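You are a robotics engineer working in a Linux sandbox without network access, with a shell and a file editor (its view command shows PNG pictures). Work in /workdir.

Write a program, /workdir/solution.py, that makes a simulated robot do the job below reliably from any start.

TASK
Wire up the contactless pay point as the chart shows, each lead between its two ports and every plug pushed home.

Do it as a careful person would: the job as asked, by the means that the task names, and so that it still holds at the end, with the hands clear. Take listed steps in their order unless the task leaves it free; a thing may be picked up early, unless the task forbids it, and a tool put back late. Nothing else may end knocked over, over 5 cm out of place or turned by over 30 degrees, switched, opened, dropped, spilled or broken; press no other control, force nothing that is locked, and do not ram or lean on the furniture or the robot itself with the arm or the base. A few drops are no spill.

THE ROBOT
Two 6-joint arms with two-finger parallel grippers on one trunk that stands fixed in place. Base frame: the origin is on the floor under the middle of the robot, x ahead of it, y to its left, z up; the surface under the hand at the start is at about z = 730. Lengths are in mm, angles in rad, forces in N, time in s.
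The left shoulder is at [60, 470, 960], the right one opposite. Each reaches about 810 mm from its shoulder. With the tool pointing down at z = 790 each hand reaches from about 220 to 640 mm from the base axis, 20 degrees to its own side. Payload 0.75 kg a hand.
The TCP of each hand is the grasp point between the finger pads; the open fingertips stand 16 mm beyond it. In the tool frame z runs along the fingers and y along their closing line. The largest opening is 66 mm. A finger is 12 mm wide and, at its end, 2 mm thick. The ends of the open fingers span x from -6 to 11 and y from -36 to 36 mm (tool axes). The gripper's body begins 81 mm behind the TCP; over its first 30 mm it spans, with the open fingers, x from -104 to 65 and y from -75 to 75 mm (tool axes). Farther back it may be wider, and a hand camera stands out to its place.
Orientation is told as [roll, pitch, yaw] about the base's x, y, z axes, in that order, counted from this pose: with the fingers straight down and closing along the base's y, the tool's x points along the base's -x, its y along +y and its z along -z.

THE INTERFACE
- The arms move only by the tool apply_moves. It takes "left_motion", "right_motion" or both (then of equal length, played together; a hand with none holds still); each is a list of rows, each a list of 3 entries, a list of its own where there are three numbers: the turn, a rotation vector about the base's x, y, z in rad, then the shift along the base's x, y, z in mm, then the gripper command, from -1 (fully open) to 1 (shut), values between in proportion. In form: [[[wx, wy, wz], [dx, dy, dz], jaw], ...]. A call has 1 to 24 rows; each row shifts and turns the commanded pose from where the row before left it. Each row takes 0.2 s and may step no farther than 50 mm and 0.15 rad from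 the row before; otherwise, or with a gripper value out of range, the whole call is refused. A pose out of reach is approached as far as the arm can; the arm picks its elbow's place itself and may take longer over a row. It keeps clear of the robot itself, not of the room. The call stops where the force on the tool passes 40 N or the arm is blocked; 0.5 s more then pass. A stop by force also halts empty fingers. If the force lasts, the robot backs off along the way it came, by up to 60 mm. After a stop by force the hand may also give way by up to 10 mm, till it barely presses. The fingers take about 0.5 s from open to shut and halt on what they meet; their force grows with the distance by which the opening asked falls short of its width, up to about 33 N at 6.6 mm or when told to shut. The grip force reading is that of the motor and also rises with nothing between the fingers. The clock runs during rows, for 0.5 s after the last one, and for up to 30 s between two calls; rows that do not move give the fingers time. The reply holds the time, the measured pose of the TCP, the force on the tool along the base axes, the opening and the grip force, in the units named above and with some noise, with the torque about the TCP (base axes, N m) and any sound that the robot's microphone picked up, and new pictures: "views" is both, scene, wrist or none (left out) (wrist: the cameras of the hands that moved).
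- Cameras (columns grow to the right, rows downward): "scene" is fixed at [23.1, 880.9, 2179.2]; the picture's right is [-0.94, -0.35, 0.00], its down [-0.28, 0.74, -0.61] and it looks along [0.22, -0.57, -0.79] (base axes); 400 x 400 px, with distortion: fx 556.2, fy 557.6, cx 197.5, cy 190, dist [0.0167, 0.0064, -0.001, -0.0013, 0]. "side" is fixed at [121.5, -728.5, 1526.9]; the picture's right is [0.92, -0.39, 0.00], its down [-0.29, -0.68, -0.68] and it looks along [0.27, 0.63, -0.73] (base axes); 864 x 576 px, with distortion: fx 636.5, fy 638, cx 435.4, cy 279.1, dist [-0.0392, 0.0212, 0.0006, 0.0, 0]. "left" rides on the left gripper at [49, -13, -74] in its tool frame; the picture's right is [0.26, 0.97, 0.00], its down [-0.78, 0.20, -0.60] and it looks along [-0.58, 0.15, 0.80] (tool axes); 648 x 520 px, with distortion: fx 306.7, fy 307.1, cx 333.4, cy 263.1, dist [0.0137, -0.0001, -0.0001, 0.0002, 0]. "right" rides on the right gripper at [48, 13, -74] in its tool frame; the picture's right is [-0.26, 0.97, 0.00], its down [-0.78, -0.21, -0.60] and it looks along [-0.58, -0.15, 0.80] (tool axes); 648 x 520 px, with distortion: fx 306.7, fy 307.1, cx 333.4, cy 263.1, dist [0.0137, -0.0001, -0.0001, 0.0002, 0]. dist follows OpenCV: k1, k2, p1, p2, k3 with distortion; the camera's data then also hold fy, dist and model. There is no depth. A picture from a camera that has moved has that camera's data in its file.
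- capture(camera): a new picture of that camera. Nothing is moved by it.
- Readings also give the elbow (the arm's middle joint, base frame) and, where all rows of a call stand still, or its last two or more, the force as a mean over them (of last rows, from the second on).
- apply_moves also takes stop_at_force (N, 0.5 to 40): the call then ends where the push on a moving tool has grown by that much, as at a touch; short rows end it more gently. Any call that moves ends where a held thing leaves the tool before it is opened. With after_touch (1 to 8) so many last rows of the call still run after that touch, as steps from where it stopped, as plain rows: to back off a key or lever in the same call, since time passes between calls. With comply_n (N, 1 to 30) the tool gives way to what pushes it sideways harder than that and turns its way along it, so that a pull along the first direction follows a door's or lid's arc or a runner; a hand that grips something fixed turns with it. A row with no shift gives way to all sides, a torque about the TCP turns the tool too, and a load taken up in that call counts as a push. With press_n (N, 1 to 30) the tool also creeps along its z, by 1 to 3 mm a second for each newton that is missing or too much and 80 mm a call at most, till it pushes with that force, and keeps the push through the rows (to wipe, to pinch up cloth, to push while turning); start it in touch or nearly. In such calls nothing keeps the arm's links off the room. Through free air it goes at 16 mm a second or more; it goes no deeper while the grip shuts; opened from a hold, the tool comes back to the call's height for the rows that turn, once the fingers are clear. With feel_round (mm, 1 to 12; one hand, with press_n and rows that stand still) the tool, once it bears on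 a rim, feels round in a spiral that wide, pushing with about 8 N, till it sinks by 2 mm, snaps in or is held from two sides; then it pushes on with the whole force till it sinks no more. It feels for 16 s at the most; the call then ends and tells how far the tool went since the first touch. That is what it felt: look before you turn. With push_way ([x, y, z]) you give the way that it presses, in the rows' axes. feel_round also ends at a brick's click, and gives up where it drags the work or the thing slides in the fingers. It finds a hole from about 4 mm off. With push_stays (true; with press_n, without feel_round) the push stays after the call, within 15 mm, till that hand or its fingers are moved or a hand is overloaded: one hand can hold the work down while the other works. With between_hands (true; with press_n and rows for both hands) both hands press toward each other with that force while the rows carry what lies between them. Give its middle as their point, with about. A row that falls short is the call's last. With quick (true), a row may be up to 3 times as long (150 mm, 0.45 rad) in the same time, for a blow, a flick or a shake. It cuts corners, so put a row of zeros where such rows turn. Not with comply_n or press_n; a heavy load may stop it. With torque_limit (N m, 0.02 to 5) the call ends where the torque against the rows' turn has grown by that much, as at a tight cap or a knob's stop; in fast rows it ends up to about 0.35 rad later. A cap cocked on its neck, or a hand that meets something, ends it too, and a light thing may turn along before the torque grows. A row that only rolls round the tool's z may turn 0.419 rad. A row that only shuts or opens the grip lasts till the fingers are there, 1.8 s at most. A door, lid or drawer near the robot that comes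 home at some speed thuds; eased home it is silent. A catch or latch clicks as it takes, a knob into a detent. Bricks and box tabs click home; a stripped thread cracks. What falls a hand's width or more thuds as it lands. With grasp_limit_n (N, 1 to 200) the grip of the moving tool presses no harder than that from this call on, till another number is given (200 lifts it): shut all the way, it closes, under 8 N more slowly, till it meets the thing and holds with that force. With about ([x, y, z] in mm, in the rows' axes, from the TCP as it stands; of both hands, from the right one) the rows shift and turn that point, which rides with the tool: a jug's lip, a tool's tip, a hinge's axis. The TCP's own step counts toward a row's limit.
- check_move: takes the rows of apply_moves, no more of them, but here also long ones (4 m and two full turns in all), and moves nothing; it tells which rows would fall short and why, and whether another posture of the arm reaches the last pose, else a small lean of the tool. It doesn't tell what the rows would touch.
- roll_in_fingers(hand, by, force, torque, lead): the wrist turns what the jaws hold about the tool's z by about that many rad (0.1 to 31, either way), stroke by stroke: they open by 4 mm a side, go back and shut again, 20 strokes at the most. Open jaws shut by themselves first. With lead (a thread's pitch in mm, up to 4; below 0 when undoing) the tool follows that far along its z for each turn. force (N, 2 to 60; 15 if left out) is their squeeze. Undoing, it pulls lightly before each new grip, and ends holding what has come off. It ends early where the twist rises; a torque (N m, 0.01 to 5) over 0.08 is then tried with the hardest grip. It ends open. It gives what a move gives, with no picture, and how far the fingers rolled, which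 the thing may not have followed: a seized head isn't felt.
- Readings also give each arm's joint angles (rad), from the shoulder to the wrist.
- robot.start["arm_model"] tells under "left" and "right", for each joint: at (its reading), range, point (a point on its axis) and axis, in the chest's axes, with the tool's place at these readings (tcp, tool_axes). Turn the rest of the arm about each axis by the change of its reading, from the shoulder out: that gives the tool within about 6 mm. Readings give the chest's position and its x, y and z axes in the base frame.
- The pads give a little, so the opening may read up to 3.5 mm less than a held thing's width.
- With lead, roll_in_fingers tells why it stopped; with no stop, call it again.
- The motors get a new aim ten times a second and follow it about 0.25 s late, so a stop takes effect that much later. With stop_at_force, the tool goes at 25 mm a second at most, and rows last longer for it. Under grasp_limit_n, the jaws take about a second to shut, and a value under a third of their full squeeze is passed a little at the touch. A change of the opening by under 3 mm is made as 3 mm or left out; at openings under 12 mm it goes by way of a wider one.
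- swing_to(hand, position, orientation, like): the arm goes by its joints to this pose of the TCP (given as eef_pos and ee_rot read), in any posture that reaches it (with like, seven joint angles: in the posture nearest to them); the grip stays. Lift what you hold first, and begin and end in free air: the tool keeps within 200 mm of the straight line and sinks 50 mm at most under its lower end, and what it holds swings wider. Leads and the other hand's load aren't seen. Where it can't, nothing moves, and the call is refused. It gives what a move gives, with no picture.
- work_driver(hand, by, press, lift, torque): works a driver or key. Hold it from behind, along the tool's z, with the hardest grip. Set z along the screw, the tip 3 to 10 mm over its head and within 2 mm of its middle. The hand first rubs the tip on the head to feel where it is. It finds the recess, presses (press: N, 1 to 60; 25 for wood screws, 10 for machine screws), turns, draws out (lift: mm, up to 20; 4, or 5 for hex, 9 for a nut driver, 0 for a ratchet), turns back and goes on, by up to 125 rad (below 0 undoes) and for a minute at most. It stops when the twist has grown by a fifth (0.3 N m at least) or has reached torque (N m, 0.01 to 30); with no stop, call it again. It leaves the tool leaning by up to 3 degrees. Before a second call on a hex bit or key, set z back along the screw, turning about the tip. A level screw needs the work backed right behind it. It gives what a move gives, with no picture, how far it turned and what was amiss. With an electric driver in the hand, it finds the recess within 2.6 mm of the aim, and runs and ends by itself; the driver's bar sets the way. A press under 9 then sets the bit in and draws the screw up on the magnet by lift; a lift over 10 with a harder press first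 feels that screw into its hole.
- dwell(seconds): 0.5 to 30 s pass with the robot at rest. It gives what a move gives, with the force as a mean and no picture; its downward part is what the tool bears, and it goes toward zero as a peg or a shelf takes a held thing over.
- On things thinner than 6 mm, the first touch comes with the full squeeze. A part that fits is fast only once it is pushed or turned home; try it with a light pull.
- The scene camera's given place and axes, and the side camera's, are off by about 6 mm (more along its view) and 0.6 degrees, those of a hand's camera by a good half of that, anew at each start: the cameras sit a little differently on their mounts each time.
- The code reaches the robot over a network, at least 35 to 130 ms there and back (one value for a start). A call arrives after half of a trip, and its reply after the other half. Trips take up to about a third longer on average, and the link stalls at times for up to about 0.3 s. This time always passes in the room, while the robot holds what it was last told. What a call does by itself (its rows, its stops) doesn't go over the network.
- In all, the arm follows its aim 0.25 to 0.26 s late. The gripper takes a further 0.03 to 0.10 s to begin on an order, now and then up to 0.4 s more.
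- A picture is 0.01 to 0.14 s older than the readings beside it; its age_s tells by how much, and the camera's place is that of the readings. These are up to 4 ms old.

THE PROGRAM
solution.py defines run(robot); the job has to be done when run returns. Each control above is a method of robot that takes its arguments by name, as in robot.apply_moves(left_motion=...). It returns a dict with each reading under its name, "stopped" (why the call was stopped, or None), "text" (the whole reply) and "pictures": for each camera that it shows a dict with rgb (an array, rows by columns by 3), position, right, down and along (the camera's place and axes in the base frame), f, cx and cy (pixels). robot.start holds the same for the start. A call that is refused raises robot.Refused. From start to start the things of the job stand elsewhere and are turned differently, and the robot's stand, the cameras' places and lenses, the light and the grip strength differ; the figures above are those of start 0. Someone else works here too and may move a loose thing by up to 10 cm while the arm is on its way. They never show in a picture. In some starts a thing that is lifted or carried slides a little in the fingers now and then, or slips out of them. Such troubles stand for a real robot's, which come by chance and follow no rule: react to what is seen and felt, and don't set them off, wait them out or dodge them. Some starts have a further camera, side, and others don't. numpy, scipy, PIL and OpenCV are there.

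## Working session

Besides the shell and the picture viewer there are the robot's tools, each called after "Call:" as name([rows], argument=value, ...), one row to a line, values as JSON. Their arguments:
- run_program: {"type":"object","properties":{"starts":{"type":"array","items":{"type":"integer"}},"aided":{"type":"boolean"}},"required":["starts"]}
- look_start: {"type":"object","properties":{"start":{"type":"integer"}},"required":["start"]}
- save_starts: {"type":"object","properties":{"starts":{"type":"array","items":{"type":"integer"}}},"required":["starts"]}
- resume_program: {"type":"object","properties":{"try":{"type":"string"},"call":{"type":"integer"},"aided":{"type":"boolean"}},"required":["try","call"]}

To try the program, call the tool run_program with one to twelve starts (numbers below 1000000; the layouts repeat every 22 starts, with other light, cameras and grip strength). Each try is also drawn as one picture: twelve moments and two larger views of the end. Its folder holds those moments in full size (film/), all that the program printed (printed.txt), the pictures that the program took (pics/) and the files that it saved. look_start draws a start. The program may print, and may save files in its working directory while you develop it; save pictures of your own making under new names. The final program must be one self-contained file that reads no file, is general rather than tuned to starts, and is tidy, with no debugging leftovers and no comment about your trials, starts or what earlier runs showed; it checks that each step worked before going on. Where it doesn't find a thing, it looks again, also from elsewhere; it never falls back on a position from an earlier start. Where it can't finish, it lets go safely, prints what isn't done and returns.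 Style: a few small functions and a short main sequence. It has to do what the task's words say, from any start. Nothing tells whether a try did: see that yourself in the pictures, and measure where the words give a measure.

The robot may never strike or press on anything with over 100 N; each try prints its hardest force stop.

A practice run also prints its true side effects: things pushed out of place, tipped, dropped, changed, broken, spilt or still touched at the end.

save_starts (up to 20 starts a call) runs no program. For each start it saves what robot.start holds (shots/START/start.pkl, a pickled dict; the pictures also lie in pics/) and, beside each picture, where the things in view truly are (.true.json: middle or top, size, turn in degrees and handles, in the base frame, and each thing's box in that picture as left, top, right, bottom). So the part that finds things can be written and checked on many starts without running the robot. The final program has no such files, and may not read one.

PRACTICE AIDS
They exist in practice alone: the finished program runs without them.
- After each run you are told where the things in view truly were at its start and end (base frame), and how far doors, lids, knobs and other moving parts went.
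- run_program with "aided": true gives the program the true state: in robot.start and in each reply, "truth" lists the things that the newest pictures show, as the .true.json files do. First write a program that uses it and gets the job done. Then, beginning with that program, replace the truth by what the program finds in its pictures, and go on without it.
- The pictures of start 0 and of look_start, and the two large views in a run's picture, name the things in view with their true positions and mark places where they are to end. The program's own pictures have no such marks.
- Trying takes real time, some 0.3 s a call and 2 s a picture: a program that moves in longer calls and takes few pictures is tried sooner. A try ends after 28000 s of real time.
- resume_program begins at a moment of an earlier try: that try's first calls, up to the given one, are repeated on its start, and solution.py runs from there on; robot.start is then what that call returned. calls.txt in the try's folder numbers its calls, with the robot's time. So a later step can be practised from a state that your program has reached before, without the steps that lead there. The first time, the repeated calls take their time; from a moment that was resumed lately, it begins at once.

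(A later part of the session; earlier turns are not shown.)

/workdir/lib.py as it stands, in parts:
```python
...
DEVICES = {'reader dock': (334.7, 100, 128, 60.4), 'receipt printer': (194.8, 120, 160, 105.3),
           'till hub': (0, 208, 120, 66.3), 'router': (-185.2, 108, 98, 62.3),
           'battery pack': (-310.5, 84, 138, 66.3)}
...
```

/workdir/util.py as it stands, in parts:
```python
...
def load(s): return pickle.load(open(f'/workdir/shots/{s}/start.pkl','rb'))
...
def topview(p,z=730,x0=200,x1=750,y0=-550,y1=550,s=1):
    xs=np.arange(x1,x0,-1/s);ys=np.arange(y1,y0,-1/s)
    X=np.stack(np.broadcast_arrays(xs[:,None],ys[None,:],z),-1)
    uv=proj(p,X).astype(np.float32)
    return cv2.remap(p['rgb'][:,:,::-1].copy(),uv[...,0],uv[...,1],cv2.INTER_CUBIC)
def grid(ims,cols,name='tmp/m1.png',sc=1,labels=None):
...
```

```bash
cd /workdir; cat src/h_insert.py dev.py summ.py vv.py ed.py
```

```text
# ---------------------------------------------------------------- plugging in

OFFSETS = [(0, 0), (0, 0), (0, 1.6), (0, -1.6), (1.8, 0), (-1.8, 0), (0, 3.2), (0, -3.2)]  # sideways and up, in turn


def push_in(rig, arm, plug, line):
    """Lead the tip in along this line and press ever harder while it goes on. Tells how that ended, and how deep."""
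    def tip():
        return apply(rig.where(arm), plug.nose()) - [0, *line[1:3, 3]]

    snaps, hand = rig.snaps, line @ inv(plug.held)
    for depth in (-16, -12, -9, -6, -3.5, -1.2, 2.2):
        lag = arm.aim - arm.q
        rig.nudge(arm, ([depth, 0, 0] - tip()) * [1, 0.5, 0.5])
        note(rig, arm, plug, line, depth)
    depths, outcome = [tip()[0]], 'jammed'
    for force in (*range(4, 36, 4), 0):
        over = rig.snaps > snaps or outcome == 'missed' or depths[-1] > plug.tip + 4 or rig.reply['stopped']
        goal = shifted(hand, apply(rig.where(arm), plug.nose()) - apply(hand, plug.nose()))
        if over or not force:
            break
        rig.press(arm, lag, goal, plug.nose(), force)
        note(rig, arm, plug, line, f'F{force}')
        depths.append(tip()[0])
        if force >= 12 and depths[-1] < 4 and depths[-1] - depths[-3] < 0.5:
            outcome = 'missed'
    if not rig.reply['stopped']:
        rig.press(arm, lag - arm.slack, rig.where(arm), plug.nose(), 0)
        arm.slack = np.zeros(6)
    note(rig, arm, plug, line, 'relax')
    return 'home' if rig.snaps > snaps else outcome, depths[-1]


def plug_in(rig, arm, plug, port):
    """Carry the lifted plug to its port and push it home. False if it has to be taken anew."""
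    if not all(carry(rig, arm, plug, place) for place in (aloft(before_port(port, 0)), before_port(port, plug.tip + 40))):
        return False
    watch(rig, arm, plug, STEADY / 10)
    for n, offset in enumerate(OFFSETS):
        line = shifted(before_port(port, plug.tip + 20), [0, *offset])
        if not carry(rig, arm, plug, line) or not watch(rig, arm, plug, STEADY / 10):
            return False
        outcome, depth = push_in(rig, arm, plug, line)
        dbg('OUTCOME', port.colour, port.device, offset, outcome, depth)
        if outcome == 'home':
            return True
        if outcome == 'missed' and n == 0:  # the touch tells how far the plug is from the camera
            ray = (rig.where(arm) @ inv(arm.to_hand) - rig.where(arm) @ plug.held)[:3, 3]
            plug.held = plug.held @ pose(shift=ray / ray[0] * np.clip(0.5 - depth, -2.5, 2.5) * 0.8)
        tell(rig, arm, plug, 'stuck', True)
        rig.move(arm, shifted(rig.where(arm), [-depth - 32, 0, 0]), speed=8)
    return False


def seated(rig, port):
    """Look whether a plug of the right colour sits in the port with no gap."""
    plug = Plug(port.colour, port.kind, before_port(port, 0))
    arm, pitch = ways(rig, plug, [plug.place])[0]
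    make_way(rig, arm)
    rig.move(arm, hand_pose([-65, port.y, 75], pitch))
    view = rig.look(arm)
    place, quality = fit_plug(view, plug.place, plug.colour, plug.kind, np.array([0.02, 0.02, 0.02, 3, 0.5, 0.4]))
    keep(view, 'seated', place=place, kind=plug.kind, colour=plug.colour, q=quality)
    dbg('seated', port.colour, port.device, quality, between(plug.place, place) * DEG)
    return quality > 0.3 and (plug.place - place)[0, 3] < 2.5


# ---------------------------------------------------------------- the job

def search(rig, colour, y, tries):
    """Look over the table for a lead's loose plugs, nearest to this y first."""
    stations = sorted(((arm, aside) for arm in rig.arms for aside in (50, 190, 330)),
                      key=lambda s: abs(s[0].sign * s[1] - rig.row[4] - y))
    for arm, aside in stations:
        make_way(rig, arm)
        if plugs := loose_plugs([overlook(rig, arm, aside, -185 + 35 * (tries % 2))], colour, 0.5 - 0.02 * tries):
            return plugs
    return []


def make_way(rig, arm):
    for other in rig.arms:
        if other is not arm and rig.where(other)[2, 3] < 200:
            rest(rig, other)


def port_for(plug, plugs, free):
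    """The free port of the plug's kind; of two, the one on the plug's side of its lead."""
    fitting = [port for port in free if port.kind == plug.kind] or free
    middle = np.mean([p.place[1, 3] for p in plugs] if len(plugs) > 1 else [port.y for port in fitting])
    return max(fitting, key=lambda port: port.y * (plug.place[1, 3] - middle))


def wire(rig, free):
    """Plug a lead's loose ends into its free ports, the outer end first."""
    colour, y, higher = free[0].colour, free[0].y, 0
    plugs = loose_plugs(rig.overviews[:10], colour)
    for tries in range(12):
        plugs = plugs or search(rig, colour, y, tries)
        if not plugs:
            continue
        plug = max(plugs, key=lambda p: p.place[1, 3] * np.sign(free[0].y))
        port, y = port_for(plug, plugs, free), plug.place[1, 3]
        way = next(iter(ways(rig, plug, [before_port(port, -5), plug.place])), None)
        dbg('=====', colour, tries, [brief(p) for p in plugs], port.device, way and (way[0].side, way[1]))
        arm, pitch = way or next(iter(ways(rig, plug, [plug.place])), (None, None))
        if arm is None:
            plugs.remove(plug)
            continue
        make_way(rig, arm)
        if way is None:
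            overlook(rig, arm, 50)
        view = hover(rig, arm, plug, pitch)
        seen = loose_plugs([view], colour, 0.5 - 0.02 * tries)
        same = [p for p in seen if apart(p.place, plug.place) < 15]
        keep(view, 'hover', place=(same or [plug])[0].place, kind=plug.kind, colour=colour, q=len(same))
        if not same:
            dbg('moved', [brief(p) for p in seen])
            plugs = seen
            continue
        plug.kind, plug.place = same[0].kind, same[0].place
        above = grasp(rig, arm, plug, pitch, higher)
        higher = 3.5 if above is None and not higher else 0
        if above is not None and carry(rig, arm, plug, aloft(plug.place)):
            port = port_for(plug, plugs, free)
            fit = watch(rig, arm, plug, STEADY) and above < 2 and strain(rig, arm, plug, pitch, [before_port(port, -5)]) < np.inf
            if fit and plug_in(rig, arm, plug, port):
                let_go(rig, arm, plug)
                plugs.remove(plug)
                if seated(rig, port):
                    free.remove(port)
                if not free:
                    return
                continue
            if holds(arm, plug):
                put_down(rig, arm, plug, pitch, port)
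                continue
            dbg('LOST')
            y, plugs = rig.where(arm)[1, 3], []
        let_go(rig, arm, plug)


def run(robot):
    rig = Rig(robot)
    try:
        survey(rig)
        dbg('row', rig.row)
        for colour in HUES:
            free = [port for port in PORTS if port.colour == colour]
            wire(rig, free)
            for port in free:
                print(f'not done: the {colour} lead is not in {port.device} {port.label}')
    except Stuck as trouble:
        print('not done:', trouble)
    for arm in rig.arms:
        rest(rig, arm)
    finale(rig)


import pickle as _pk, time as _time, traceback as _tb
DEG=np.array([57.3,57.3,57.3,1,1,1])
_LOG=open('dev.txt','w',buffering=1) if __name__!='lib' else None
def _f(x):
    if isinstance(x,np.ndarray): return '['+' '.join(f'{v:.1f}' for v in x.ravel())+']'
    if isinstance(x,(float,np.floating)): return f'{x:.2f}'
    return x
def dbg(*a):
    if _LOG: print(*map(_f,a),file=_LOG)
_n=[0]
def keep(view,tag,**kw):
    if not _LOG: return
    _n[0]+=1;dbg(f'  <v{_n[0]:03d} {tag}>') if tag!='watch' and 0 else 0
    _pk.dump((dict(view.__dict__,gray=None,tints=None),kw),open(f'v{_n[0]:03d}_{tag}.pkl','wb'))
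def tell(rig,arm,plug,tag,snap=False):
    if snap:
        v=rig.picture(arm);keep(v,tag,place=v.pose@arm.to_hand@plug.held,kind=plug.kind,colour=plug.colour,q=0)
    T=inv(rig.to_row())@rig.where(arm)@plug.held;c=apply(T,[(plug.tip-10)/2,0,0])
    ts=[t for t in rig.reply.get('truth',[]) if t['name']==plug.colour+' plug']
    if ts:
        t=min(ts,key=lambda t:norm(t['centre']-c))
        dbg(f'  v{_n[0]:03d}',tag,'truth-est',t['centre']-c,'tilt',t['tilt'],'est pitch',float(-np.degrees(np.arcsin(T[2,0]))),'op',arm.opening)
    else: dbg(f'  v{_n[0]:03d}',tag)
def brief(p): return (round(p.place[0,3]),round(p.place[1,3]),round(np.degrees(np.arctan2(p.place[1,0],p.place[0,0]))),p.kind[-1])
def note(rig,arm,plug,line,tag):
    T=rig.where(arm)
    dbg('   ',tag,apply(T,plug.nose())-[0,min(PORTS,key=lambda p:abs(p.y-line[1,3])).y,PORT_Z],between(np.eye(4),T@plug.held)[:3]*57.3,arm.force,[l for l in rig.reply['text'].split('\n') if l.startswith('heard')] or '',(rig.reply['stopped'] or '')[:70])
def finale(rig):
    dbg('END',rig.reply['clock'],_time.process_time())
import sys,glob,re
for d in sorted(glob.glob(f'runs/{sys.argv[1]}*')):
    try: L=open(d+'/dev.txt').read().split('\n')
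    except: continue
    print('##',d[5:],L[0][17:],L[-2][:30]);o=''
    for i,l in enumerate(L):
        if l.startswith('====='):
            if o: print(o)
            o=re.sub(r"[',\[\]]|till |receipt |reader | pack",'',l[6:])
        elif l.startswith('grip'): t=l.split();o+=f' |q{t[3]} up{t[5]}'+(f' OP{t[6]}' if not -2.6<float(t[6])-float(t[7])<.2 else '')
        elif l.startswith('    -1.2'): pre=re.search(r'\[\S+ (.*?)\]',l)[1]
        elif l.startswith('OUTCOME'):
            F=[x for x in L[max(i-12,0):i-1] if x.startswith('    ')][-1];t=l.split()
            o+=f' >{pre} {t[-2][:4]} {F.split()[0]}'+re.search(r'\[.*?\]',F)[0]+('STOP' if 'stopped' in F else '')
        elif l.startswith('seated'): o+=' S'+re.search(r'(\d\.\d\d) \[',l)[1]+'/'+l.split()[-3]
        elif l.startswith(('moved','put','LOST','SLID','!')): o+=' '+re.sub(r"[',]",'',l)
    print(o)
import pickle,glob,sys,numpy as np,cv2
from util import grid as montage
import lib
from lib import *
def loadv(f):
    d,kw=pickle.load(open(f,'rb'))
    v=View.__new__(View);v.__dict__.update(d);v.tints={};v.gray=cv2.cvtColor(v.rgb,cv2.COLOR_RGB2GRAY).astype(np.float32)
    if '/007' in f or '/009' in f:
        v.pose=shifted(v.pose,[0,0,1.1])
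        if 'hand' in kw: kw['hand']=shifted(kw['hand'],[0,0,1.1])
    return v,kw
def upv(v): return np.ascontiguousarray(v.rgb[::-1,::-1,::-1])
if __name__=='__main__':
    fs=[]
    for a in sys.argv[4:]: fs+=sorted(glob.glob(f'runs/{sys.argv[1]}*/{a}'))
    montage([upv(loadv(f)[0]) for f in fs],int(sys.argv[2]),sc=float(sys.argv[3]),labels=[f.split('/')[-1] for f in fs])
def crop(v,T,kind,txt='',size=130,marg=32):
    c=v.project(T[:3,3]);w=int(marg*307/norm(v.pose[:3,3]-T[:3,3]));c=np.clip(c,0,[647,519]).astype(int)
    im=np.pad(v.rgb[:,:,::-1],((w,w),(w,w),(0,0)))[c[1]:c[1]+2*w,c[0]:c[0]+2*w];sc=size/(2*w)
    im=cv2.resize(im,(size,size),interpolation=cv2.INTER_CUBIC)
    P,N=outline(v,T,kind)
    for p in P: cv2.circle(im,tuple(np.round((v.project(apply(T,p))-c+w+.5)*sc-.5).astype(int)),0 if size<200 else 1,(255,0,255),-1)
    im=np.ascontiguousarray(im[::-1,::-1]);cv2.putText(im,txt,(2,11),0,.38,(0,255,255),1,cv2.LINE_AA);return im
def sub(f,a,b):
    f='/workdir/src/'+f if '/' not in f and f!='dev.py' else f
    s=open(f).read();assert s.count(a)==1,(f,s.count(a),a);open(f,'w').write(s.replace(a,b))
def cut(f,a,b,new):
    f='/workdir/src/'+f
    s=open(f).read();i=s.index(a);j=s.index(b,i+1) if b else len(s);open(f,'w').write(s[:i]+new+s[j:])
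```

```bash
cd /workdir; python summ.py 013; ls runs | tail -20; ls runs/013_start4 | head -100 | tr '\n' ' '
```

```text
## 013_start0 0 539.7 -110.0 726.5] END 684.80 41.14
grey 0 (-94 133 -19 a) (-132 23 -20 a) printer (left 0.54) |q0.96 up0.67 >-0.4 0.3 home F20[8.0 -0.9 -0.2] S0.95/-0.5
grey 1 (-132 23 -20 a) hub (right 0.54) |q0.53 up-0.53 >1.2 -0.2 miss F12[0.9 0.6 -0.7] >0.5 0.3 home F24[9.1 -0.7 -0.1]STOP S0.37/-0.3
yellow 0 (-114 -27 11 5) hub (right 0.4) |q0.71 up-1.18 >0.1 -0.3 home F24[13.4 -1.3 -0.8] S0.97/-0.3
yellow 1 (-90 -140 13 5) router (right 0.26) |q0.78 up-0.42 >0.5 0.3 home F20[12.4 -0.4 -0.4] S0.83/-0.4
green 0 (-105 212 -29 a) (-46 311 -30 c) dock (left 0.33) |q0.99 up0.07 >0.1 -0.7 home F24[7.1 -0.4 -1.4] S0.97/-0.1
green 1 (-105 212 -29 a) hub None |q1.00 up-0.26 put down [-146.0 104.0 5.0]
green 2 (-146 104 0 a) hub (right 0.66) moved [(-140 104 -43 a)]
green 3 (-140 104 -43 a) hub None |q0.92 up0.72 put down [-202.0 32.0 5.0]
green 4 (-202 32 0 a) hub (right 0.66) moved [(-193 35 -45 a)]
green 5 (-193 35 -45 a) hub (right 0.66) |q0.74 up-0.55 >0.5 -0.2 home F20[11.1 -1.3 -0.8] S1.00/0.9
red 0 (-96 -249 -12 l) (-121 -363 -12 l) battery (right 0.13) |q0.84 up-0.66 >0.2 -1.2 jamm F24[7.2 -0.3 -0.9]STOP >0.0 -0.7 jamm F24[7.3 -0.2 -0.9]STOP >-0.1 1.1 jamm F24[7.5 -0.2 -0.7]STOP >-0.6 -1.9 jamm F24[7.3 0.0 -0.7]STOP >2.0 0.3 jamm F24[7.8 -0.2 -0.6]STOP >-1.9 0.7 jamm F24[7.4 -0.1 -0.5]STOP >-0.1 3.1 jamm F28[7.5 -0.2 -0.6]STOP >0.3 -3.4 miss F12[0.6 0.4 -3.9] put down [-106.0 -328.0 6.0]
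red 1 (-96 -249 -12 l) (-106 -328 0 l) battery (right 0.2) |q0.87 up-0.97 >-0.4 -0.2 home F20[8.6 -0.3 -0.2] S0.62/-0.8
red 2 (-96 -249 -12 l) hub (right 0.26) |q0.68 up-0.82 >-0.0 0.3 home F16[9.1 -1.1 -0.6] S0.91/-0.8
## 013_start1  540.8 -50.4 729.5] END 958.50 51.00
grey 0 (-183 59 14 a) (-155 -54 14 a) printer (left 0.4) |q0.87 up1.09 >1.0 0.1 home F24[8.6 0.3 0.1] S0.95/-0.1
grey 1 (-155 -54 14 a) hub (right 0.66) moved [(-150 -53 -42 a)]
grey 2 (-150 -53 -42 a) hub (right 0.66)
grey 3 (-148 -57 -42 a) hub (right 0.66)
grey 4 (-148 -57 -42 a) hub (right 0.66) |q0.30 up-0.27 >0.1 -0.8 jamm F20[7.6 -3.2 3.9]STOP >-0.5 -0.8 jamm F24[8.0 -3.3 -0.8]STOP >0.6 1.4 jamm F24[8.0 -6.2 2.1]STOP >0.4 -0.6 jamm F24[8.0 -3.8 -2.8]STOP >2.7 0.3 jamm F24[8.3 -4.5 -3.3]STOP >-0.8 -0.3 jamm F24[6.7 -2.2 3.6]STOP >-0.2 2.7 jamm F24[6.8 -2.7 0.6]STOP >0.8 -4.1 jamm F24[7.0 -2.7 -1.8]STOP put down [-82.0 -8.0 5.0]
grey 5 (-82 -8 0 a) hub (right 0.66) moved [(-78 -12 -24 a)]
grey 6 (-78 -12 -24 a) hub (right 0.66) |q0.33 up-0.77 OP18.20
grey 7 (-76 -13 -24 a) hub (right 0.66) |q0.43 up-2.84
grey 8 (-73 -15 -24 a) hub (right 0.66) |q0.39 up0.23 >0.9 -0.2 jamm F24[12.0 -7.8 -0.2]STOP >0.4 -0.5 jamm F24[12.3 -7.6 -1.5]STOP >-0.2 1.3 jamm F16[13.0 -5.2 3.4] >0.8 -2.2 jamm F8[13.0 -9.0 -0.5] >0.5 -0.8 jamm F4[15.9 -6.0 6.3] >-1.4 -0.4 jamm F4[15.8 -11.9 2.0] >1.5 2.5 jamm F4[16.0 -12.9 5.1] >-0.1 -3.6 jamm F4[15.9 -12.3 -1.6] put down [-122.0 -24.0 5.0]
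grey 9 (-122 -24 0 a) hub (right 0.66) moved [(-131 -24 -27 a)]
grey 10 (-131 -24 -27 a) hub (right 0.66) |q0.77 up0.25 >0.2 -0.9 home F16[8.9 -0.3 -0.7] S0.74/-0.5
yellow 0 (-107 -167 -25 5) (-60 -61 -24 5) router (right 0.33) moved [(-106 -165 -44 5)]
yellow 1 (-106 -165 -44 5) router (right 0.33) |q0.88 up0.29 >0.2 0.2 home F20[12.3 0.3 -0.4] S0.90/-0.5
yellow 2 (-33 -14 -26 5) hub (right 0.54) |q0.73 up-0.25 >1.0 -0.1 jamm F24[11.2 -0.9 0.8]STOP >0.4 -0.7 home F16[12.0 -0.1 -0.4] S0.78/-1.5
green 0 (-110 130 2 a) (-114 246 2 c) dock (left 0.33) |q0.63 up0.01
green 1 (-110 130 2 a) (-114 247 3 c) dock (left 0.33) |q0.66 up0.13 >1.2 -1.1 home F20[6.5 1.1 -0.8] S0.95/0.3
green 2 (-110 130 2 a) hub (left 0.66) moved [(-107 133 -30 a)]
green 3 (-107 133 -30 a) hub (left 0.6) |q0.70 up-0.10 >-0.6 0.2 miss F12[0.2 -3.9 -2.6] >-1.2 1.3 miss F12[0.5 -2.9 1.1] >-1.1 3.9 miss F12[0.5 -1.1 -0.6] >-0.9 -0.7 home F20[7.8 0.9 -0.4] S0.78/-1.9
red 0 (-152 -233 35 l) (-86 -329 35 l) battery (right 0.26) |q0.96 up-1.13 >-0.0 -0.5 home F24[11.1 -0.3 -1.0] S0.67/-0.3
red 1 (-152 -233 35 l) hub (right 0.26) |q0.70 up-1.10 >0.9 0.3 miss F12[2.0 1.7 -3.2] >0.5 0.1 home F20[8.4 0.2 -0.3] S1.00/-2.2
## 013_start2  536.1 47.5 728.3] END 944.40 50.42
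grey 0 (-127 -79 13 a) (-156 34 14 a) printer (left 0.33) |q0.87 up0.02
grey 1 (-127 -79 13 a) (-156 34 14 a) printer (left 0.33) |q0.89 up0.13 >-0.1 0.1 home F20[8.2 1.2 0.1] S0.92/-0.6
grey 2 (-127 -79 13 a) hub None moved [(-122 -64 -49 a)]
grey 3 (-122 -64 -49 a) hub (left 0.54) |q0.54 up-0.88 >-0.0 -0.7 home F24[9.9 0.5 0.5]STOP S0.47/0.0
yellow 0 (-58 -33 -3 5) (-67 -150 -6 5) router (right 0.4) |q0.67 up-0.09 >-0.5 -0.7 home F24[12.5 -1.1 -0.6] S0.91/-1.6
yellow 1 (-58 -33 -3 5) hub (left 0.66) |q0.52 up-1.68 >0.5 0.2 home F20[12.9 1.5 -2.1] S0.74/-1.9
green 0 (-126 277 -13 a) (-100 390 -13 c) dock (left 0.13) |q0.99 up-1.59 >-0.2 -0.5 jamm F28[4.3 0.5 -1.4]STOP >-0.1 -0.0 jamm F32[4.6 0.5 -0.8]STOP >0.5 0.7 jamm F24[4.5 0.4 -0.2]STOP >0.5 -1.8 jamm F28[4.3 0.3 -1.2]STOP >1.9 -1.0 jamm F28[4.5 0.6 -1.0]STOP >-1.5 0.0 miss F12[0.8 -1.9 -1.0] >0.9 3.6 miss F12[0.5 0.5 2.2] >0.6 -3.2 miss F12[0.8 -0.1 -4.8] put down [-122.0 360.0 4.5]
green 1 (-126 277 -13 a) (-122 360 0 c) dock (left 0.13) |q0.99 up-1.76 >-0.4 -0.6 miss F32[3.8 0.7 -1.4]STOP >0.4 -0.2 miss F24[4.0 0.9 -1.3] >-0.1 1.3 miss F12[0.7 -0.4 0.7] >0.2 -1.8 miss F20[3.9 0.8 -1.1] >1.2 -0.9 miss F24[3.6 1.1 -0.9]STOP >-2.4 -0.8 miss F12[0.3 -2.8 -0.4] >-0.1 2.9 miss F12[0.3 -0.4 1.6] >0.4 -3.2 miss F12[0.5 0.1 -4.7] put down [-114.0 328.0 4.5]
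green 2 (-126 277 -13 a) (-114 328 0 c) dock (left 0.2) |q1.00 up-2.35 put down [-82.0 352.0 4.5]
green 3 (-126 277 -13 a) (-82 352 0 c) dock (left 0.2) |q0.97 up-2.27 put down [-114.0 320.0 4.5]
green 4 (-126 277 -13 a) (-114 320 0 c) dock (left 0.2) |q1.00 up-2.00 put down [-82.0 344.0 4.5]
green 5 (-126 277 -13 a) (-82 344 0 c) dock (left 0.2) |q1.00 up-2.07 put down [-114.0 312.0 4.5]
green 6 (-126 277 -13 a) (-114 312 0 c) dock (left 0.2) |q0.97 up-2.04 put down [-82.0 336.0 4.5]
green 7 (-126 277 -13 a) (-82 336 0 c) dock (left 0.2) |q1.00 up-1.82 >0.2 -0.6 home F20[6.6 0.8 -0.6] S0.93/0.1
green 8 (-126 277 -13 a) hub (left 0.26) moved [(-125 273 9 a) (-146 369 -10 c)]
green 9 (-125 273 9 a) (-146 369 -10 c) hub (left 0.13) |q0.30 up-0.93 OP1.50
green 10 (-125 273 9 a) (-151 366 -14 c) hub (left 0.13) |q0.30 up-3.98 OP1.90
green 11 (-125 273 9 a) (-155 368 -11 c) hub (left 0.13) |q0.33 up-0.67 OP1.50
red 0 (-94 -253 0 l) (-94 -369 0 l) battery (right 0.26) |q0.93 up-0.82 >0.3 0.5 home F20[9.4 -0.3 -0.2] S0.70/-0.7
red 1 (-94 -253 0 l) hub (right 0.66) |q0.85 up-0.22 >0.7 -0.5 home F20[9.4 -1.6 -0.5] S0.78/-1.3
## 013_start3 535.1 -96.2 728.6] END 621.90 37.48
grey 0 (-121 38 -17 a) (-84 149 -18 a) printer (left 0.47) |q0.89 up0.61 >-0.1 0.1 home F20[9.2 2.1 -0.0] S0.94/0.3
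grey 1 (-121 38 -17 a) hub (right 0.54) |q0.88 up0.60 >0.2 -0.0 home F24[9.4 -0.6 -0.1]STOP S0.68/0.1
yellow 0 (-99 -52 -6 5) (-110 -167 -4 5) router (right 0.26) |q0.69 up-0.17 >0.3 -0.2 home F20[13.1 -0.2 -0.2] S0.77/0.2
yellow 1 (-99 -52 -6 5) hub (right 0.4) |q0.68 up0.13 >-0.1 -0.3 home F20[13.1 -0.5 -0.4] S0.65/0.4
green 0 (-76 376 14 c) (-47 264 14 a) dock (left 0.33) |q0.99 up-0.10 >0.2 -0.4 miss F12[2.2 0.2 -0.3] >-0.9 0.3 home F16[5.5 1.3 0.2] S0.96/-0.6
green 1 (-47 264 14 a) hub None |q1.00 up-0.54 put down [-138.0 88.0 5.0]
green 2 (-138 88 0 a) hub (right 0.66) moved [(-137 90 -42 a)]
green 3 (-137 90 -42 a) hub (right 0.47) |q0.93 up0.42 >0.0 -0.0 home F20[9.7 -0.7 -0.6] S0.96/0.1
red 0 (-134 -335 1 l) (-135 -219 1 l) battery (right 0.13) |q0.96 up-0.39 >0.4 -0.1 jamm F24[7.6 -0.1 -2.1]STOP >1.0 -0.3 miss F12[1.8 0.5 0.1] >0.1 1.2 jamm F24[7.6 -0.0 -1.5]STOP >-0.4 -1.9 miss F12[2.2 -0.1 -2.7] >2.4 0.1 jamm F28[7.7 -0.0 -1.7]STOP >-2.5 -0.1 jamm F24[7.8 0.1 -1.5]STOP >-0.2 3.3 miss F12[1.0 0.1 2.3] >0.3 -3.3 miss F12[1.5 0.3 -4.0] put down [-90.0 -312.0 6.0]
red 1 (-90 -312 0 l) (-135 -219 1 l) battery (right 0.2) |q0.96 up-0.52 >0.1 -0.8 home F24[9.7 0.1 -1.8] S0.71/-1.3
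red 2 (-135 -219 1 l) hub (right 0.2) |q0.99 up-0.54 >0.0 0.0 home F20[10.5 -0.4 -0.7] S0.98/0.3
## 013_start4 542.1 -101.7 730.1] END 1349.70 62.50
grey 0 (-106 86 15 a) (-135 199 14 a) printer (left 0.47) |q0.94 up0.17 >0.1 0.5 home F20[7.8 -0.1 0.7] S0.98/-1.1
grey 1 (-106 86 15 a) hub (right 0.54) |q0.92 up0.50 >0.0 -0.5 home F24[7.3 0.4 -0.1]STOP S0.70/-1.7
yellow 0 (-148 -125 -19 5) (-113 -14 -19 5) router (right 0.33) |q0.66 up-0.89 >-0.1 -0.4 home F24[13.7 0.3 -0.4] S0.85/0.4
yellow 1 (-113 -14 -19 5) hub (right 0.4) moved [(-110 -15 5 5)]
yellow 2 (-110 -15 5 5) hub (right 0.4) |q0.57 up-1.14 >-0.4 -0.3 home F20[13.9 -0.0 -0.8] S0.69/-0.2
green 0 (-187 259 22 c) (-144 151 22 a) dock (left 0.33) |q1.00 up-1.14 >-0.8 -0.5 home F24[6.9 0.6 -0.5] S0.97/-0.5
green 1 (-144 151 22 a) hub (right 0.66) moved [(-139 143 -37 a)]
green 2 (-139 143 -37 a) hub None |q0.99 up-0.68 put down [-210.0 48.0 5.0]
green 3 (-210 48 0 a) hub (right 0.66) moved [(-179 58 -44 a)]
green 4 (-179 58 -44 a) hub (right 0.66) |q0.77 up-0.23 >1.2 -0.3 miss F12[-0.1 2.7 -1.1] >0.7 -0.2 miss F12[0.2 2.8 -0.1] >0.1 1.8 home F24[9.1 -0.1 0.3]STOP S0.83/-1.8
red 0 (-129 -196 7 l) (-170 -73 14 l) battery (right 0.26) |q0.73 up-0.09 >40.6 -2.2 miss F16[1.0 39.0 0.6] >40.7 -2.2 miss F16[0.7 39.2 1.8] >40.5 -0.4 miss F12[0.8 39.8 2.5] >34.7 -3.5 jamm 2.20[-3.9 41.9 -3.7]STOP >35.1 -1.4 jamm 2.20[-3.8 41.6 -2.0]STOP >40.2 -2.2 miss F16[1.0 40.0 3.7] >35.3 1.4 jamm 2.20[-4.0 42.1 0.9]STOP >34.5 -3.7 jamm 2.20[-4.0 41.2 -5.1]STOP put down [-98.0 -224.0 6.0]
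red 1 (-98 -224 0 l) (-170 -73 14 l) battery (right 0.26) |q0.62 up-1.05 >43.9 -0.6 miss F16[1.4 40.1 4.4] >40.9 -0.3 miss F16[0.9 40.9 4.8] >40.8 1.4 miss F16[1.9 40.4 9.9] >41.6 -2.2 miss F16[1.9 40.6 4.4] >35.9 -0.0 jamm 2.20[-2.8 41.9 -0.2]STOP >42.6 -0.3 miss F20[1.9 37.4 4.6] >40.3 3.5 miss F20[1.8 39.1 7.8] >40.6 -3.5 miss F16[1.9 39.6 2.3] put down [-90.0 -184.0 6.0]
red 2 (-90 -184 0 l) (-170 -73 14 l) battery (right 0.33) |q0.92 up-0.91 >42.2 -0.7 miss F16[1.8 40.9 4.1] >41.1 -0.1 miss F16[0.8 40.0 5.7] >40.9 1.3 miss F16[1.0 38.7 6.6] >40.9 -1.8 miss F16[1.0 38.1 3.0] >40.6 -0.9 miss F16[0.9 38.0 5.6] >40.8 -0.7 miss F16[0.8 38.3 5.7] >40.8 2.5 miss F16[0.8 38.7 8.3] >41.3 -3.6 miss F16[1.1 38.6 2.2] put down [-146.0 -224.0 6.0]
red 3 (-146 -224 0 l) (-170 -73 14 l) battery (right 0.2) |q0.81 up-0.60 >42.2 -0.9 miss F16[1.6 41.0 4.3] >42.1 0.4 miss F16[1.4 40.5 9.3] >42.1 1.4 miss F16[1.8 40.1 5.8] >42.0 -1.3 miss F16[1.9 39.2 7.1] >40.8 -0.9 miss F16[1.7 38.6 4.7] >40.9 0.4 miss F16[1.9 38.5 5.3] >40.9 3.3 miss F16[1.7 39.4 8.2] >40.9 -3.2 miss F16[1.8 39.0 3.5] put down [-130.0 -192.0 6.0]
red 4 (-130 -192 0 l) (-170 -73 14 l) battery (right 0.26) |q0.61 up-2.70 put down [-154.0 -224.0 6.0]
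red 5 (-154 -224 0 l) (-170 -73 14 l) battery (right 0.2) moved [(-175 -186 6 l)]
red 6 (-175 -186 6 l) hub (right 0.2) moved [(-129 -179 4 l) (-94 -146 -25 l)]
red 7 (-129 -179 4 l) (-94 -146 -25 l) battery (right 0.26) |q0.72 up-0.62 >0.5 -1.1 home F24[10.8 -0.6 -0.8] S0.61/-0.1
red 8 (-94 -146 -25 l) hub (right 0.33) |q0.87 up-1.16 >0.2 0.4 jamm F32[5.0 -1.4 0.8]STOP >-0.1 -0.3 jamm F32[5.1 -2.8 1.2]STOP >-0.1 1.2 jamm F28[5.5 -2.6 2.0]STOP >0.3 -1.2 miss F12[-1.1 1.1 -1.5] >2.4 -0.6 miss F12[-1.1 2.8 -0.9] >-1.5 0.3 miss F12[-0.9 -1.4 -0.2] >0.2 2.9 miss F12[0.2 1.0 2.4] >0.2 -3.4 miss F12[-2.2 0.5 -3.8] put down [-138.0 -168.0 6.0]
red 9 (-138 -168 0 l) hub (right 0.26) moved [(-138 -165 18 l)]
red 10 (-138 -165 18 l) hub (right 0.26) |q0.74 up-0.82 >0.6 -0.7 home F20[10.1 -0.2 -1.4] S0.91/-0.8
## 013_start5 489.6 1.3 729.2] END 548.70 32.02
grey 0 (-113 47 -2 a) (-103 161 1 a) printer (left 0.33) |q0.99 up0.31 >0.2 0.6 home F20[7.0 0.6 0.5] S0.97/-0.4
grey 1 (-113 47 -2 a) hub (left 0.54) |q0.81 up0.13 >-1.7 0.3 home F20[7.5 -0.2 0.3]STOP S0.67/-0.4
yellow 0 (-96 -2 -8 5) (-114 -117 -8 5) router (right 0.33) |q0.77 up-0.78 >0.3 -0.7 miss F12[0.0 1.6 -1.2] >0.4 -0.7 home F32[13.0 -1.1 0.2]STOP S0.88/-0.5
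yellow 1 (-96 -2 -8 5) hub (right 0.54) moved [(-93 -5 20 5)]
yellow 2 (-93 -5 20 5) hub (right 0.54) |q0.73 up-0.65 >-0.1 -0.6 miss F12[0.9 1.2 -1.4] >1.1 0.1 miss F12[0.7 2.8 -0.8] >-0.2 4.6 miss F12[0.6 5.0 1.9] >1.0 1.5 miss F12[0.6 3.4 -1.5] >3.1 5.3 miss F12[0.5 3.8 1.4] >-2.4 0.7 home F24[13.1 -1.0 0.1]STOP S0.75/-1.0
green 0 (-144 365 38 c) (-73 274 39 a) dock (left 0.33) |q0.97 up0.84 >-0.5 0.1 home F12[3.7 0.3 -0.6] S0.98/-1.9
green 1 (-73 274 39 a) hub (left 0.4) |q0.98 up-0.18 >-1.3 0.5 home F12[8.4 0.0 -0.5] S1.00/-0.8
red 0 (-97 -352 19 l) (-136 -242 19 l) battery (right 0.2) |q0.91 up-1.02 >-1.5 -1.3 home F16[9.9 -0.7 -1.0] S0.70/-0.2
red 1 (-136 -242 19 l) hub (right 0.26) |q0.85 up-0.30 >0.3 -0.6 home F20[9.9 -0.5 -1.0] S0.95/-0.4
009_start10
009_start2
009_start3
009_start4
009_start5
009_start6
009_start7
009_start8
009_start9
010_start3
010_start7
011_start3
011_start7
012_start7
013_start0
013_start1
013_start2
013_start3
013_start4
013_start5
calls.txt dev.txt film film.png pics printed.txt solution.py v001_hover.pkl v002_near.pkl v003_gripped.pkl v004_watch.pkl v005_watch.pkl v006_watch.pkl v007_seated.pkl v008_hover.pkl v009_near.pkl v010_gripped.pkl v011_watch.pkl v012_watch.pkl v013_watch.pkl v014_seated.pkl v015_hover.pkl v016_near.pkl v017_gripped.pkl v018_watch.pkl v019_watch.pkl v020_watch.pkl v021_seated.pkl v022_hover.pkl v023_hover.pkl v024_near.pkl v025_gripped.pkl v026_watch.pkl v027_watch.pkl v028_watch.pkl v029_seated.pkl v030_hover.pkl v031_near.pkl v032_gripped.pkl v033_watch.pkl v034_watch.pkl v035_watch.pkl v036_seated.pkl v037_hover.pkl v038_hover.pkl v039_near.pkl v040_gripped.pkl v041_watch.pkl v042_hover.pkl v043_hover.pkl v044_near.pkl v045_gripped.pkl v046_watch.pkl v047_watch.pkl v048_watch.pkl v049_stuck.pkl v050_watch.pkl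 v051_stuck.pkl v052_watch.pkl v053_seated.pkl v054_hover.pkl v055_near.pkl v056_gripped.pkl v057_watch.pkl v058_watch.pkl v059_watch.pkl v060_stuck.pkl v061_watch.pkl v062_stuck.pkl v063_watch.pkl v064_stuck.pkl v065_watch.pkl v066_stuck.pkl v067_watch.pkl v068_stuck.pkl v069_watch.pkl v070_stuck.pkl v071_watch.pkl v072_stuck.pkl v073_watch.pkl v074_stuck.pkl v075_hover.pkl v076_near.pkl v077_gripped.pkl v078_watch.pkl v079_watch.pkl v080_watch.pkl v081_stuck.pkl v082_watch.pkl v083_stuck.pkl v084_watch.pkl v085_stuck.pkl v086_watch.pkl v087_stuck.pkl v088_watch.pkl v089_stuck.pkl v090_watch.pkl v091_stuck.pkl v092_watch.pkl v093_stuck.pkl 
```

```bash
cd /workdir; python vv.py 013_start4 3 0.75 'v054*' 'v055*' 'v056*' 'v057*' 'v058*' 'v060*'
```

```text
(no output)
```

View /workdir/tmp/m1.png

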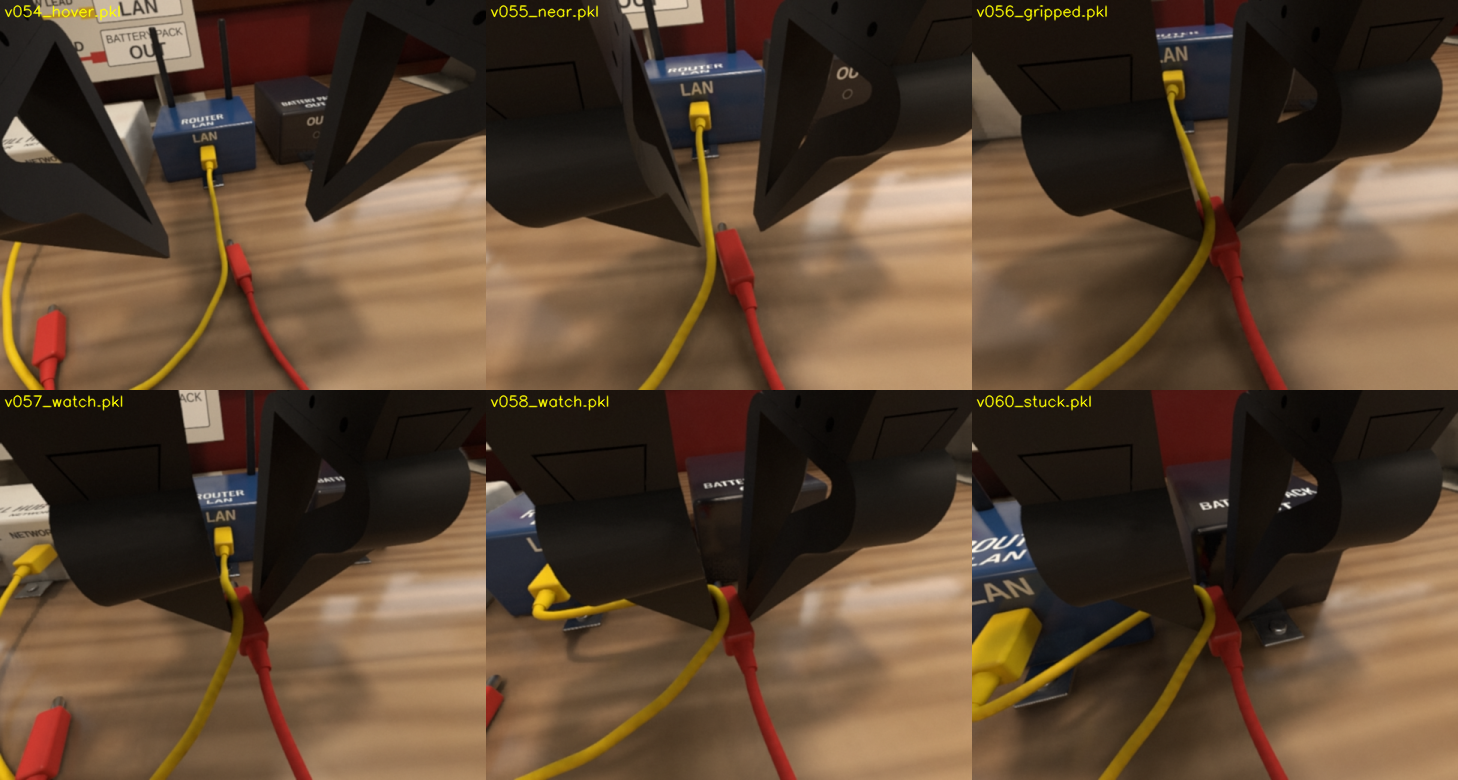

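```bash
cd /workdir; ls shots/0 shots/0/pics; cat util.py | head -40; python - <<'E'
import json,glob
print(open(glob.glob('shots/0/pics/*scene*.true.json')[0]).read()[:1500])
E
```

```text
shots/0:
pics
start.pkl

shots/0/pics:
000_left.json
000_left.png
000_left.true.json
000_right.json
000_right.png
000_right.true.json
000_scene.json
000_scene.png
000_scene.true.json
000_side.json
000_side.png
000_side.true.json
import pickle,json,glob,numpy as np,cv2
from scipy.spatial.transform import Rotation as Rot
def load(s): return pickle.load(open(f'/workdir/shots/{s}/start.pkl','rb'))
def KD(p): return np.array([[p['f'],0,p['cx']],[0,p['fy'],p['cy']],[0,0,1.]]),np.array(p['dist'],float)
def Rc(p): return np.array([p['right'],p['down'],p['along']],float).T
def proj(p,X):
    X=np.asarray(X,float); sh=X.shape[:-1]
    Y=(X.reshape(-1,3)-p['position'])@Rc(p)
    x=Y[:,0]/Y[:,2];y=Y[:,1]/Y[:,2];r=x*x+y*y;k1,k2,p1,p2,k3=p['dist']
    g=1+k1*r+k2*r*r
    u=x*g+2*p1*x*y+p2*(r+2*x*x); v=y*g+p1*(r+2*y*y)+2*p2*x*y
    o=np.stack([u*p['f']+p['cx'],v*p['fy']+p['cy']],-1); o[Y[:,2]<=0]=-1e4
    return o.reshape(sh+(2,))
def ray(p,uv):
    K,D=KD(p); n=cv2.undistortPoints(np.array(uv,float).reshape(-1,1,2),K,D).reshape(-1,2)
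    return np.c_[n,np.ones(len(n))]@Rc(p).T
def onz(p,uv,z):
    d=ray(p,uv); return p['position']+d*((z-p['position'][2])/d[:,2:3])
def topview(p,z=730,x0=200,x1=750,y0=-550,y1=550,s=1):
    xs=np.arange(x1,x0,-1/s);ys=np.arange(y1,y0,-1/s)
    X=np.stack(np.broadcast_arrays(xs[:,None],ys[None,:],z),-1)
    uv=proj(p,X).astype(np.float32)
    return cv2.remap(p['rgb'][:,:,::-1].copy(),uv[...,0],uv[...,1],cv2.INTER_CUBIC)
def grid(ims,cols,name='tmp/m1.png',sc=1,labels=None):
    out=[]
    for i,im in enumerate(ims):
        im=cv2.resize(np.ascontiguousarray(im),None,fx=sc,fy=sc,interpolation=cv2.INTER_AREA if sc<1 else cv2.INTER_CUBIC) if sc!=1 else np.ascontiguousarray(im).copy()
        if im.ndim==2: im=cv2.cvtColor(im,cv2.COLOR_GRAY2BGR)
        if labels is not None: cv2.putText(im,str(labels[i]),(4,16),0,0.5,(0,255,255),1,cv2.LINE_AA)
        out.append(im)
    h=max(o.shape[0] for o in out);w=max(o.shape[1] for o in out)
    out=[np.pad(o,((0,h-o.shape[0]),(0,w-o.shape[1]),(0,0))) for o in out]
    while len(out)%cols: out.append(out[0]*0)
    cv2.imwrite('/workdir/'+name,np.vstack([np.hstack(out[i:i+cols]) for i in range(0,len(out),cols)]))
def up(p): return p['rgb'][::-1,::-1,::-1]
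def planeview(p,o,u,v,w,h,s=1):
    a=np.arange(int(w*s))/s;b=np.arange(int(h*s))/s
    X=np.array(o,float)+a[None,:,None]*np.array(u,float)+b[:,None,None]*np.array(v,float)
    uv=proj(p,X).astype(np.float32)
    return cv2.remap(p['rgb'][:,:,::-1].copy(),uv[...,0],uv[...,1],cv2.INTER_CUBIC)
{"time_s": 0.0, "things": [{"name": "green lead", "centre": [362.0, 215.0, 732.0], "corners": [[292.0, 208.0, 732.0], [415.0, 118.0, 735.0], [473.0, 219.0, 734.0], [347.0, 283.0, 732.0]], "top_z": 735.0, "box": [133, 257, 192, 314]}, {"name": "green plug", "centre": [491.0, 208.0, 734.0], "size": [14.0, 9.0, 46.0], "yaw": -120.0, "tilt": 90, "foot_top_z": [730.0, 739.0], "box": [123, 269, 134, 281]}, {"name": "green plug", "centre": [435.0, 107.0, 735.0], "size": [17.0, 10.0, 49.0], "yaw": -120.0, "tilt": 90, "foot_top_z": [730.0, 740.0], "box": [153, 246, 165, 259]}, {"name": "grey lead", "centre": [316.0, 12.0, 732.0], "corners": [[253.0, -17.0, 732.0], [386.0, -74.0, 735.0], [424.0, 36.0, 735.0], [276.0, 69.0, 732.0]], "top_z": 735.0, "box": [172, 211, 226, 260]}, {"name": "grey plug", "centre": [445.0, 28.0, 735.0], "size": [17.0, 10.0, 49.0], "yaw": -109.0, "tilt": 90, "foot_top_z": [730.0, 740.0], "box": [159, 226, 172, 236]}, {"name": "grey plug", "centre": [408.0, -81.0, 735.0], "size": [17.0, 10.0, 49.0], "yaw": -109.0, "tilt": 90, "foot_top_z": [730.0, 740.0], "box": [183, 202, 197, 212]}, {"name": "yellow lead", "centre": [324.0, -211.0, 733.0], "corners": [[264.0, -180.0, 732.0], [285.0, -266.0, 732.0], [427.0, -249.0, 736.0], [404.0, -136.0, 736.0]], "top_z": 736.0, "box": [197, 167, 249, 201]}, {"name": "yellow plug", "centre": [428.0, -131.0, 736.0], "size": [15.0, 13.0, 53.0], "yaw": -79.0, "tilt": 90, "foot_top_z": [730.0, 743.0], "box": [181, 190, 198, 197]}
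```

```bash
cd /workdir; cat > t23.py <<'E'
import json,numpy as np,cv2,glob
from util import *
col={'green':(0,160,0),'grey':(120,120,120),'yellow':(0,200,230),'red':(0,0,220)}
ims=[]
for s in range(22):
    th={}
    T=[]
    for f in glob.glob(f'shots/{s}/pics/*.true.json'):
        for t in json.load(open(f))['things']:
            th[(t['name'],tuple(t.get('centre',t.get('top',[0]))))]=t
    im=np.full((170,400,3),255,np.uint8)
    hub=[t for t in th.values() if 'hub' in t['name']]
    if s==0: print({t['name'] for t in th.values()}); print(hub)
    hub=[t for t in hub if t['name']=='till hub'][0]['centre']
    P=lambda p:(int(200-(p[1]-hub[1])*.4),int(10-(p[0]-hub[0]+60)*.4))
    for y,c in ((194.8,'grey'),(25,'grey'),(-185,'yellow'),(-25,'yellow'),(334,'green'),(75,'green'),(-310,'red'),(-75,'red')):
        cv2.circle(im,P([hub[0]-60,hub[1]+y]),4,col[c],-1)
    for t in th.values():
        c,*k=t['name'].split()
        if k==['lead'] and c in col: cv2.polylines(im,[np.int32([P(p) for p in t['corners']])],True,col[c],1)
        if k==['plug']:
            a=np.radians(t['yaw']+90);d=np.array([np.cos(a),np.sin(a),0])*22
            cv2.line(im,P(t['centre']-d),P(t['centre']+d),col[c],4)
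    cv2.circle(im,(P([0,0])[0],165),4,(0,0,0),-1)
    cv2.putText(im,f'{s} x{hub[0]-60:.0f}',(2,165),0,.45,(0,0,0));im[-1]=0;im[:,-1]=0
    ims.append(im)
grid(ims,4)
E
python t23.py
```

```text
{'green plug', 'grey lead', 'red plug', 'red lead', 'green lead', 'yellow plug', 'grey plug', 'yellow lead'}
[]Traceback (most recent call last):
  File "/workdir/t23.py", line 14, in <module>
    hub=[t for t in hub if t['name']=='till hub'][0]['centre']
        ~~~~~~~~~~~~~~~~~~~~~~~~~~~~~~~~~~~~~~~~~^^^
IndexError: list index out of range
```

View /workdir/tmp/m1.png

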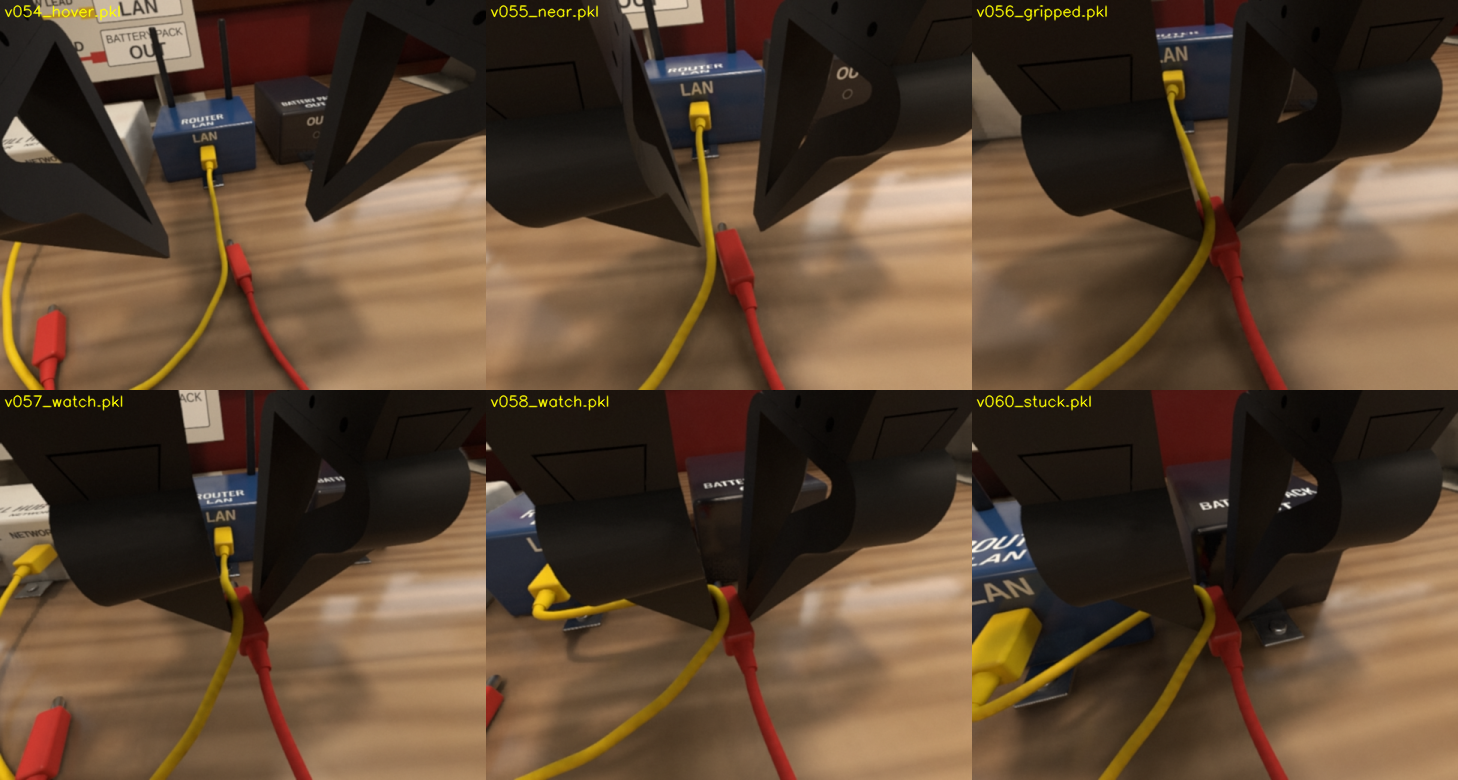

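```bash
cd /workdir; cat > t23.py <<'E'
import json,numpy as np,cv2,glob
from util import *
ims=[]
for s in range(22):
    st=load(s);p=st['pictures']['scene']
    im=topview(p,730,200,640,-560,560,0.35)
    col={'green':(0,160,0),'grey':(220,220,220),'yellow':(0,200,230),'red':(0,0,220)}
    th={}
    for f in glob.glob(f'shots/{s}/pics/*.true.json'):
        for t in json.load(open(f))['things']:
            th[(t['name'],tuple(t.get('centre',t.get('top',[0]))))]=t
    P=lambda p:(int((560-p[1])*.35),int((640-p[0])*.35))
    for t in th.values():
        c,*k=t['name'].split()
        if k==['lead'] and c in col: cv2.polylines(im,[np.int32([P(p) for p in t['corners']])],True,col[c],1)
        if k==['plug']:
            a=np.radians(t['yaw']+90);d=np.array([np.cos(a),np.sin(a),0])*22
            cv2.line(im,P(t['centre']-d),P(t['centre']+d),col[c],3)
    ims.append(im)
grid(ims,4,labels=range(22))
E
python t23.py
```

```text
(no output)
```

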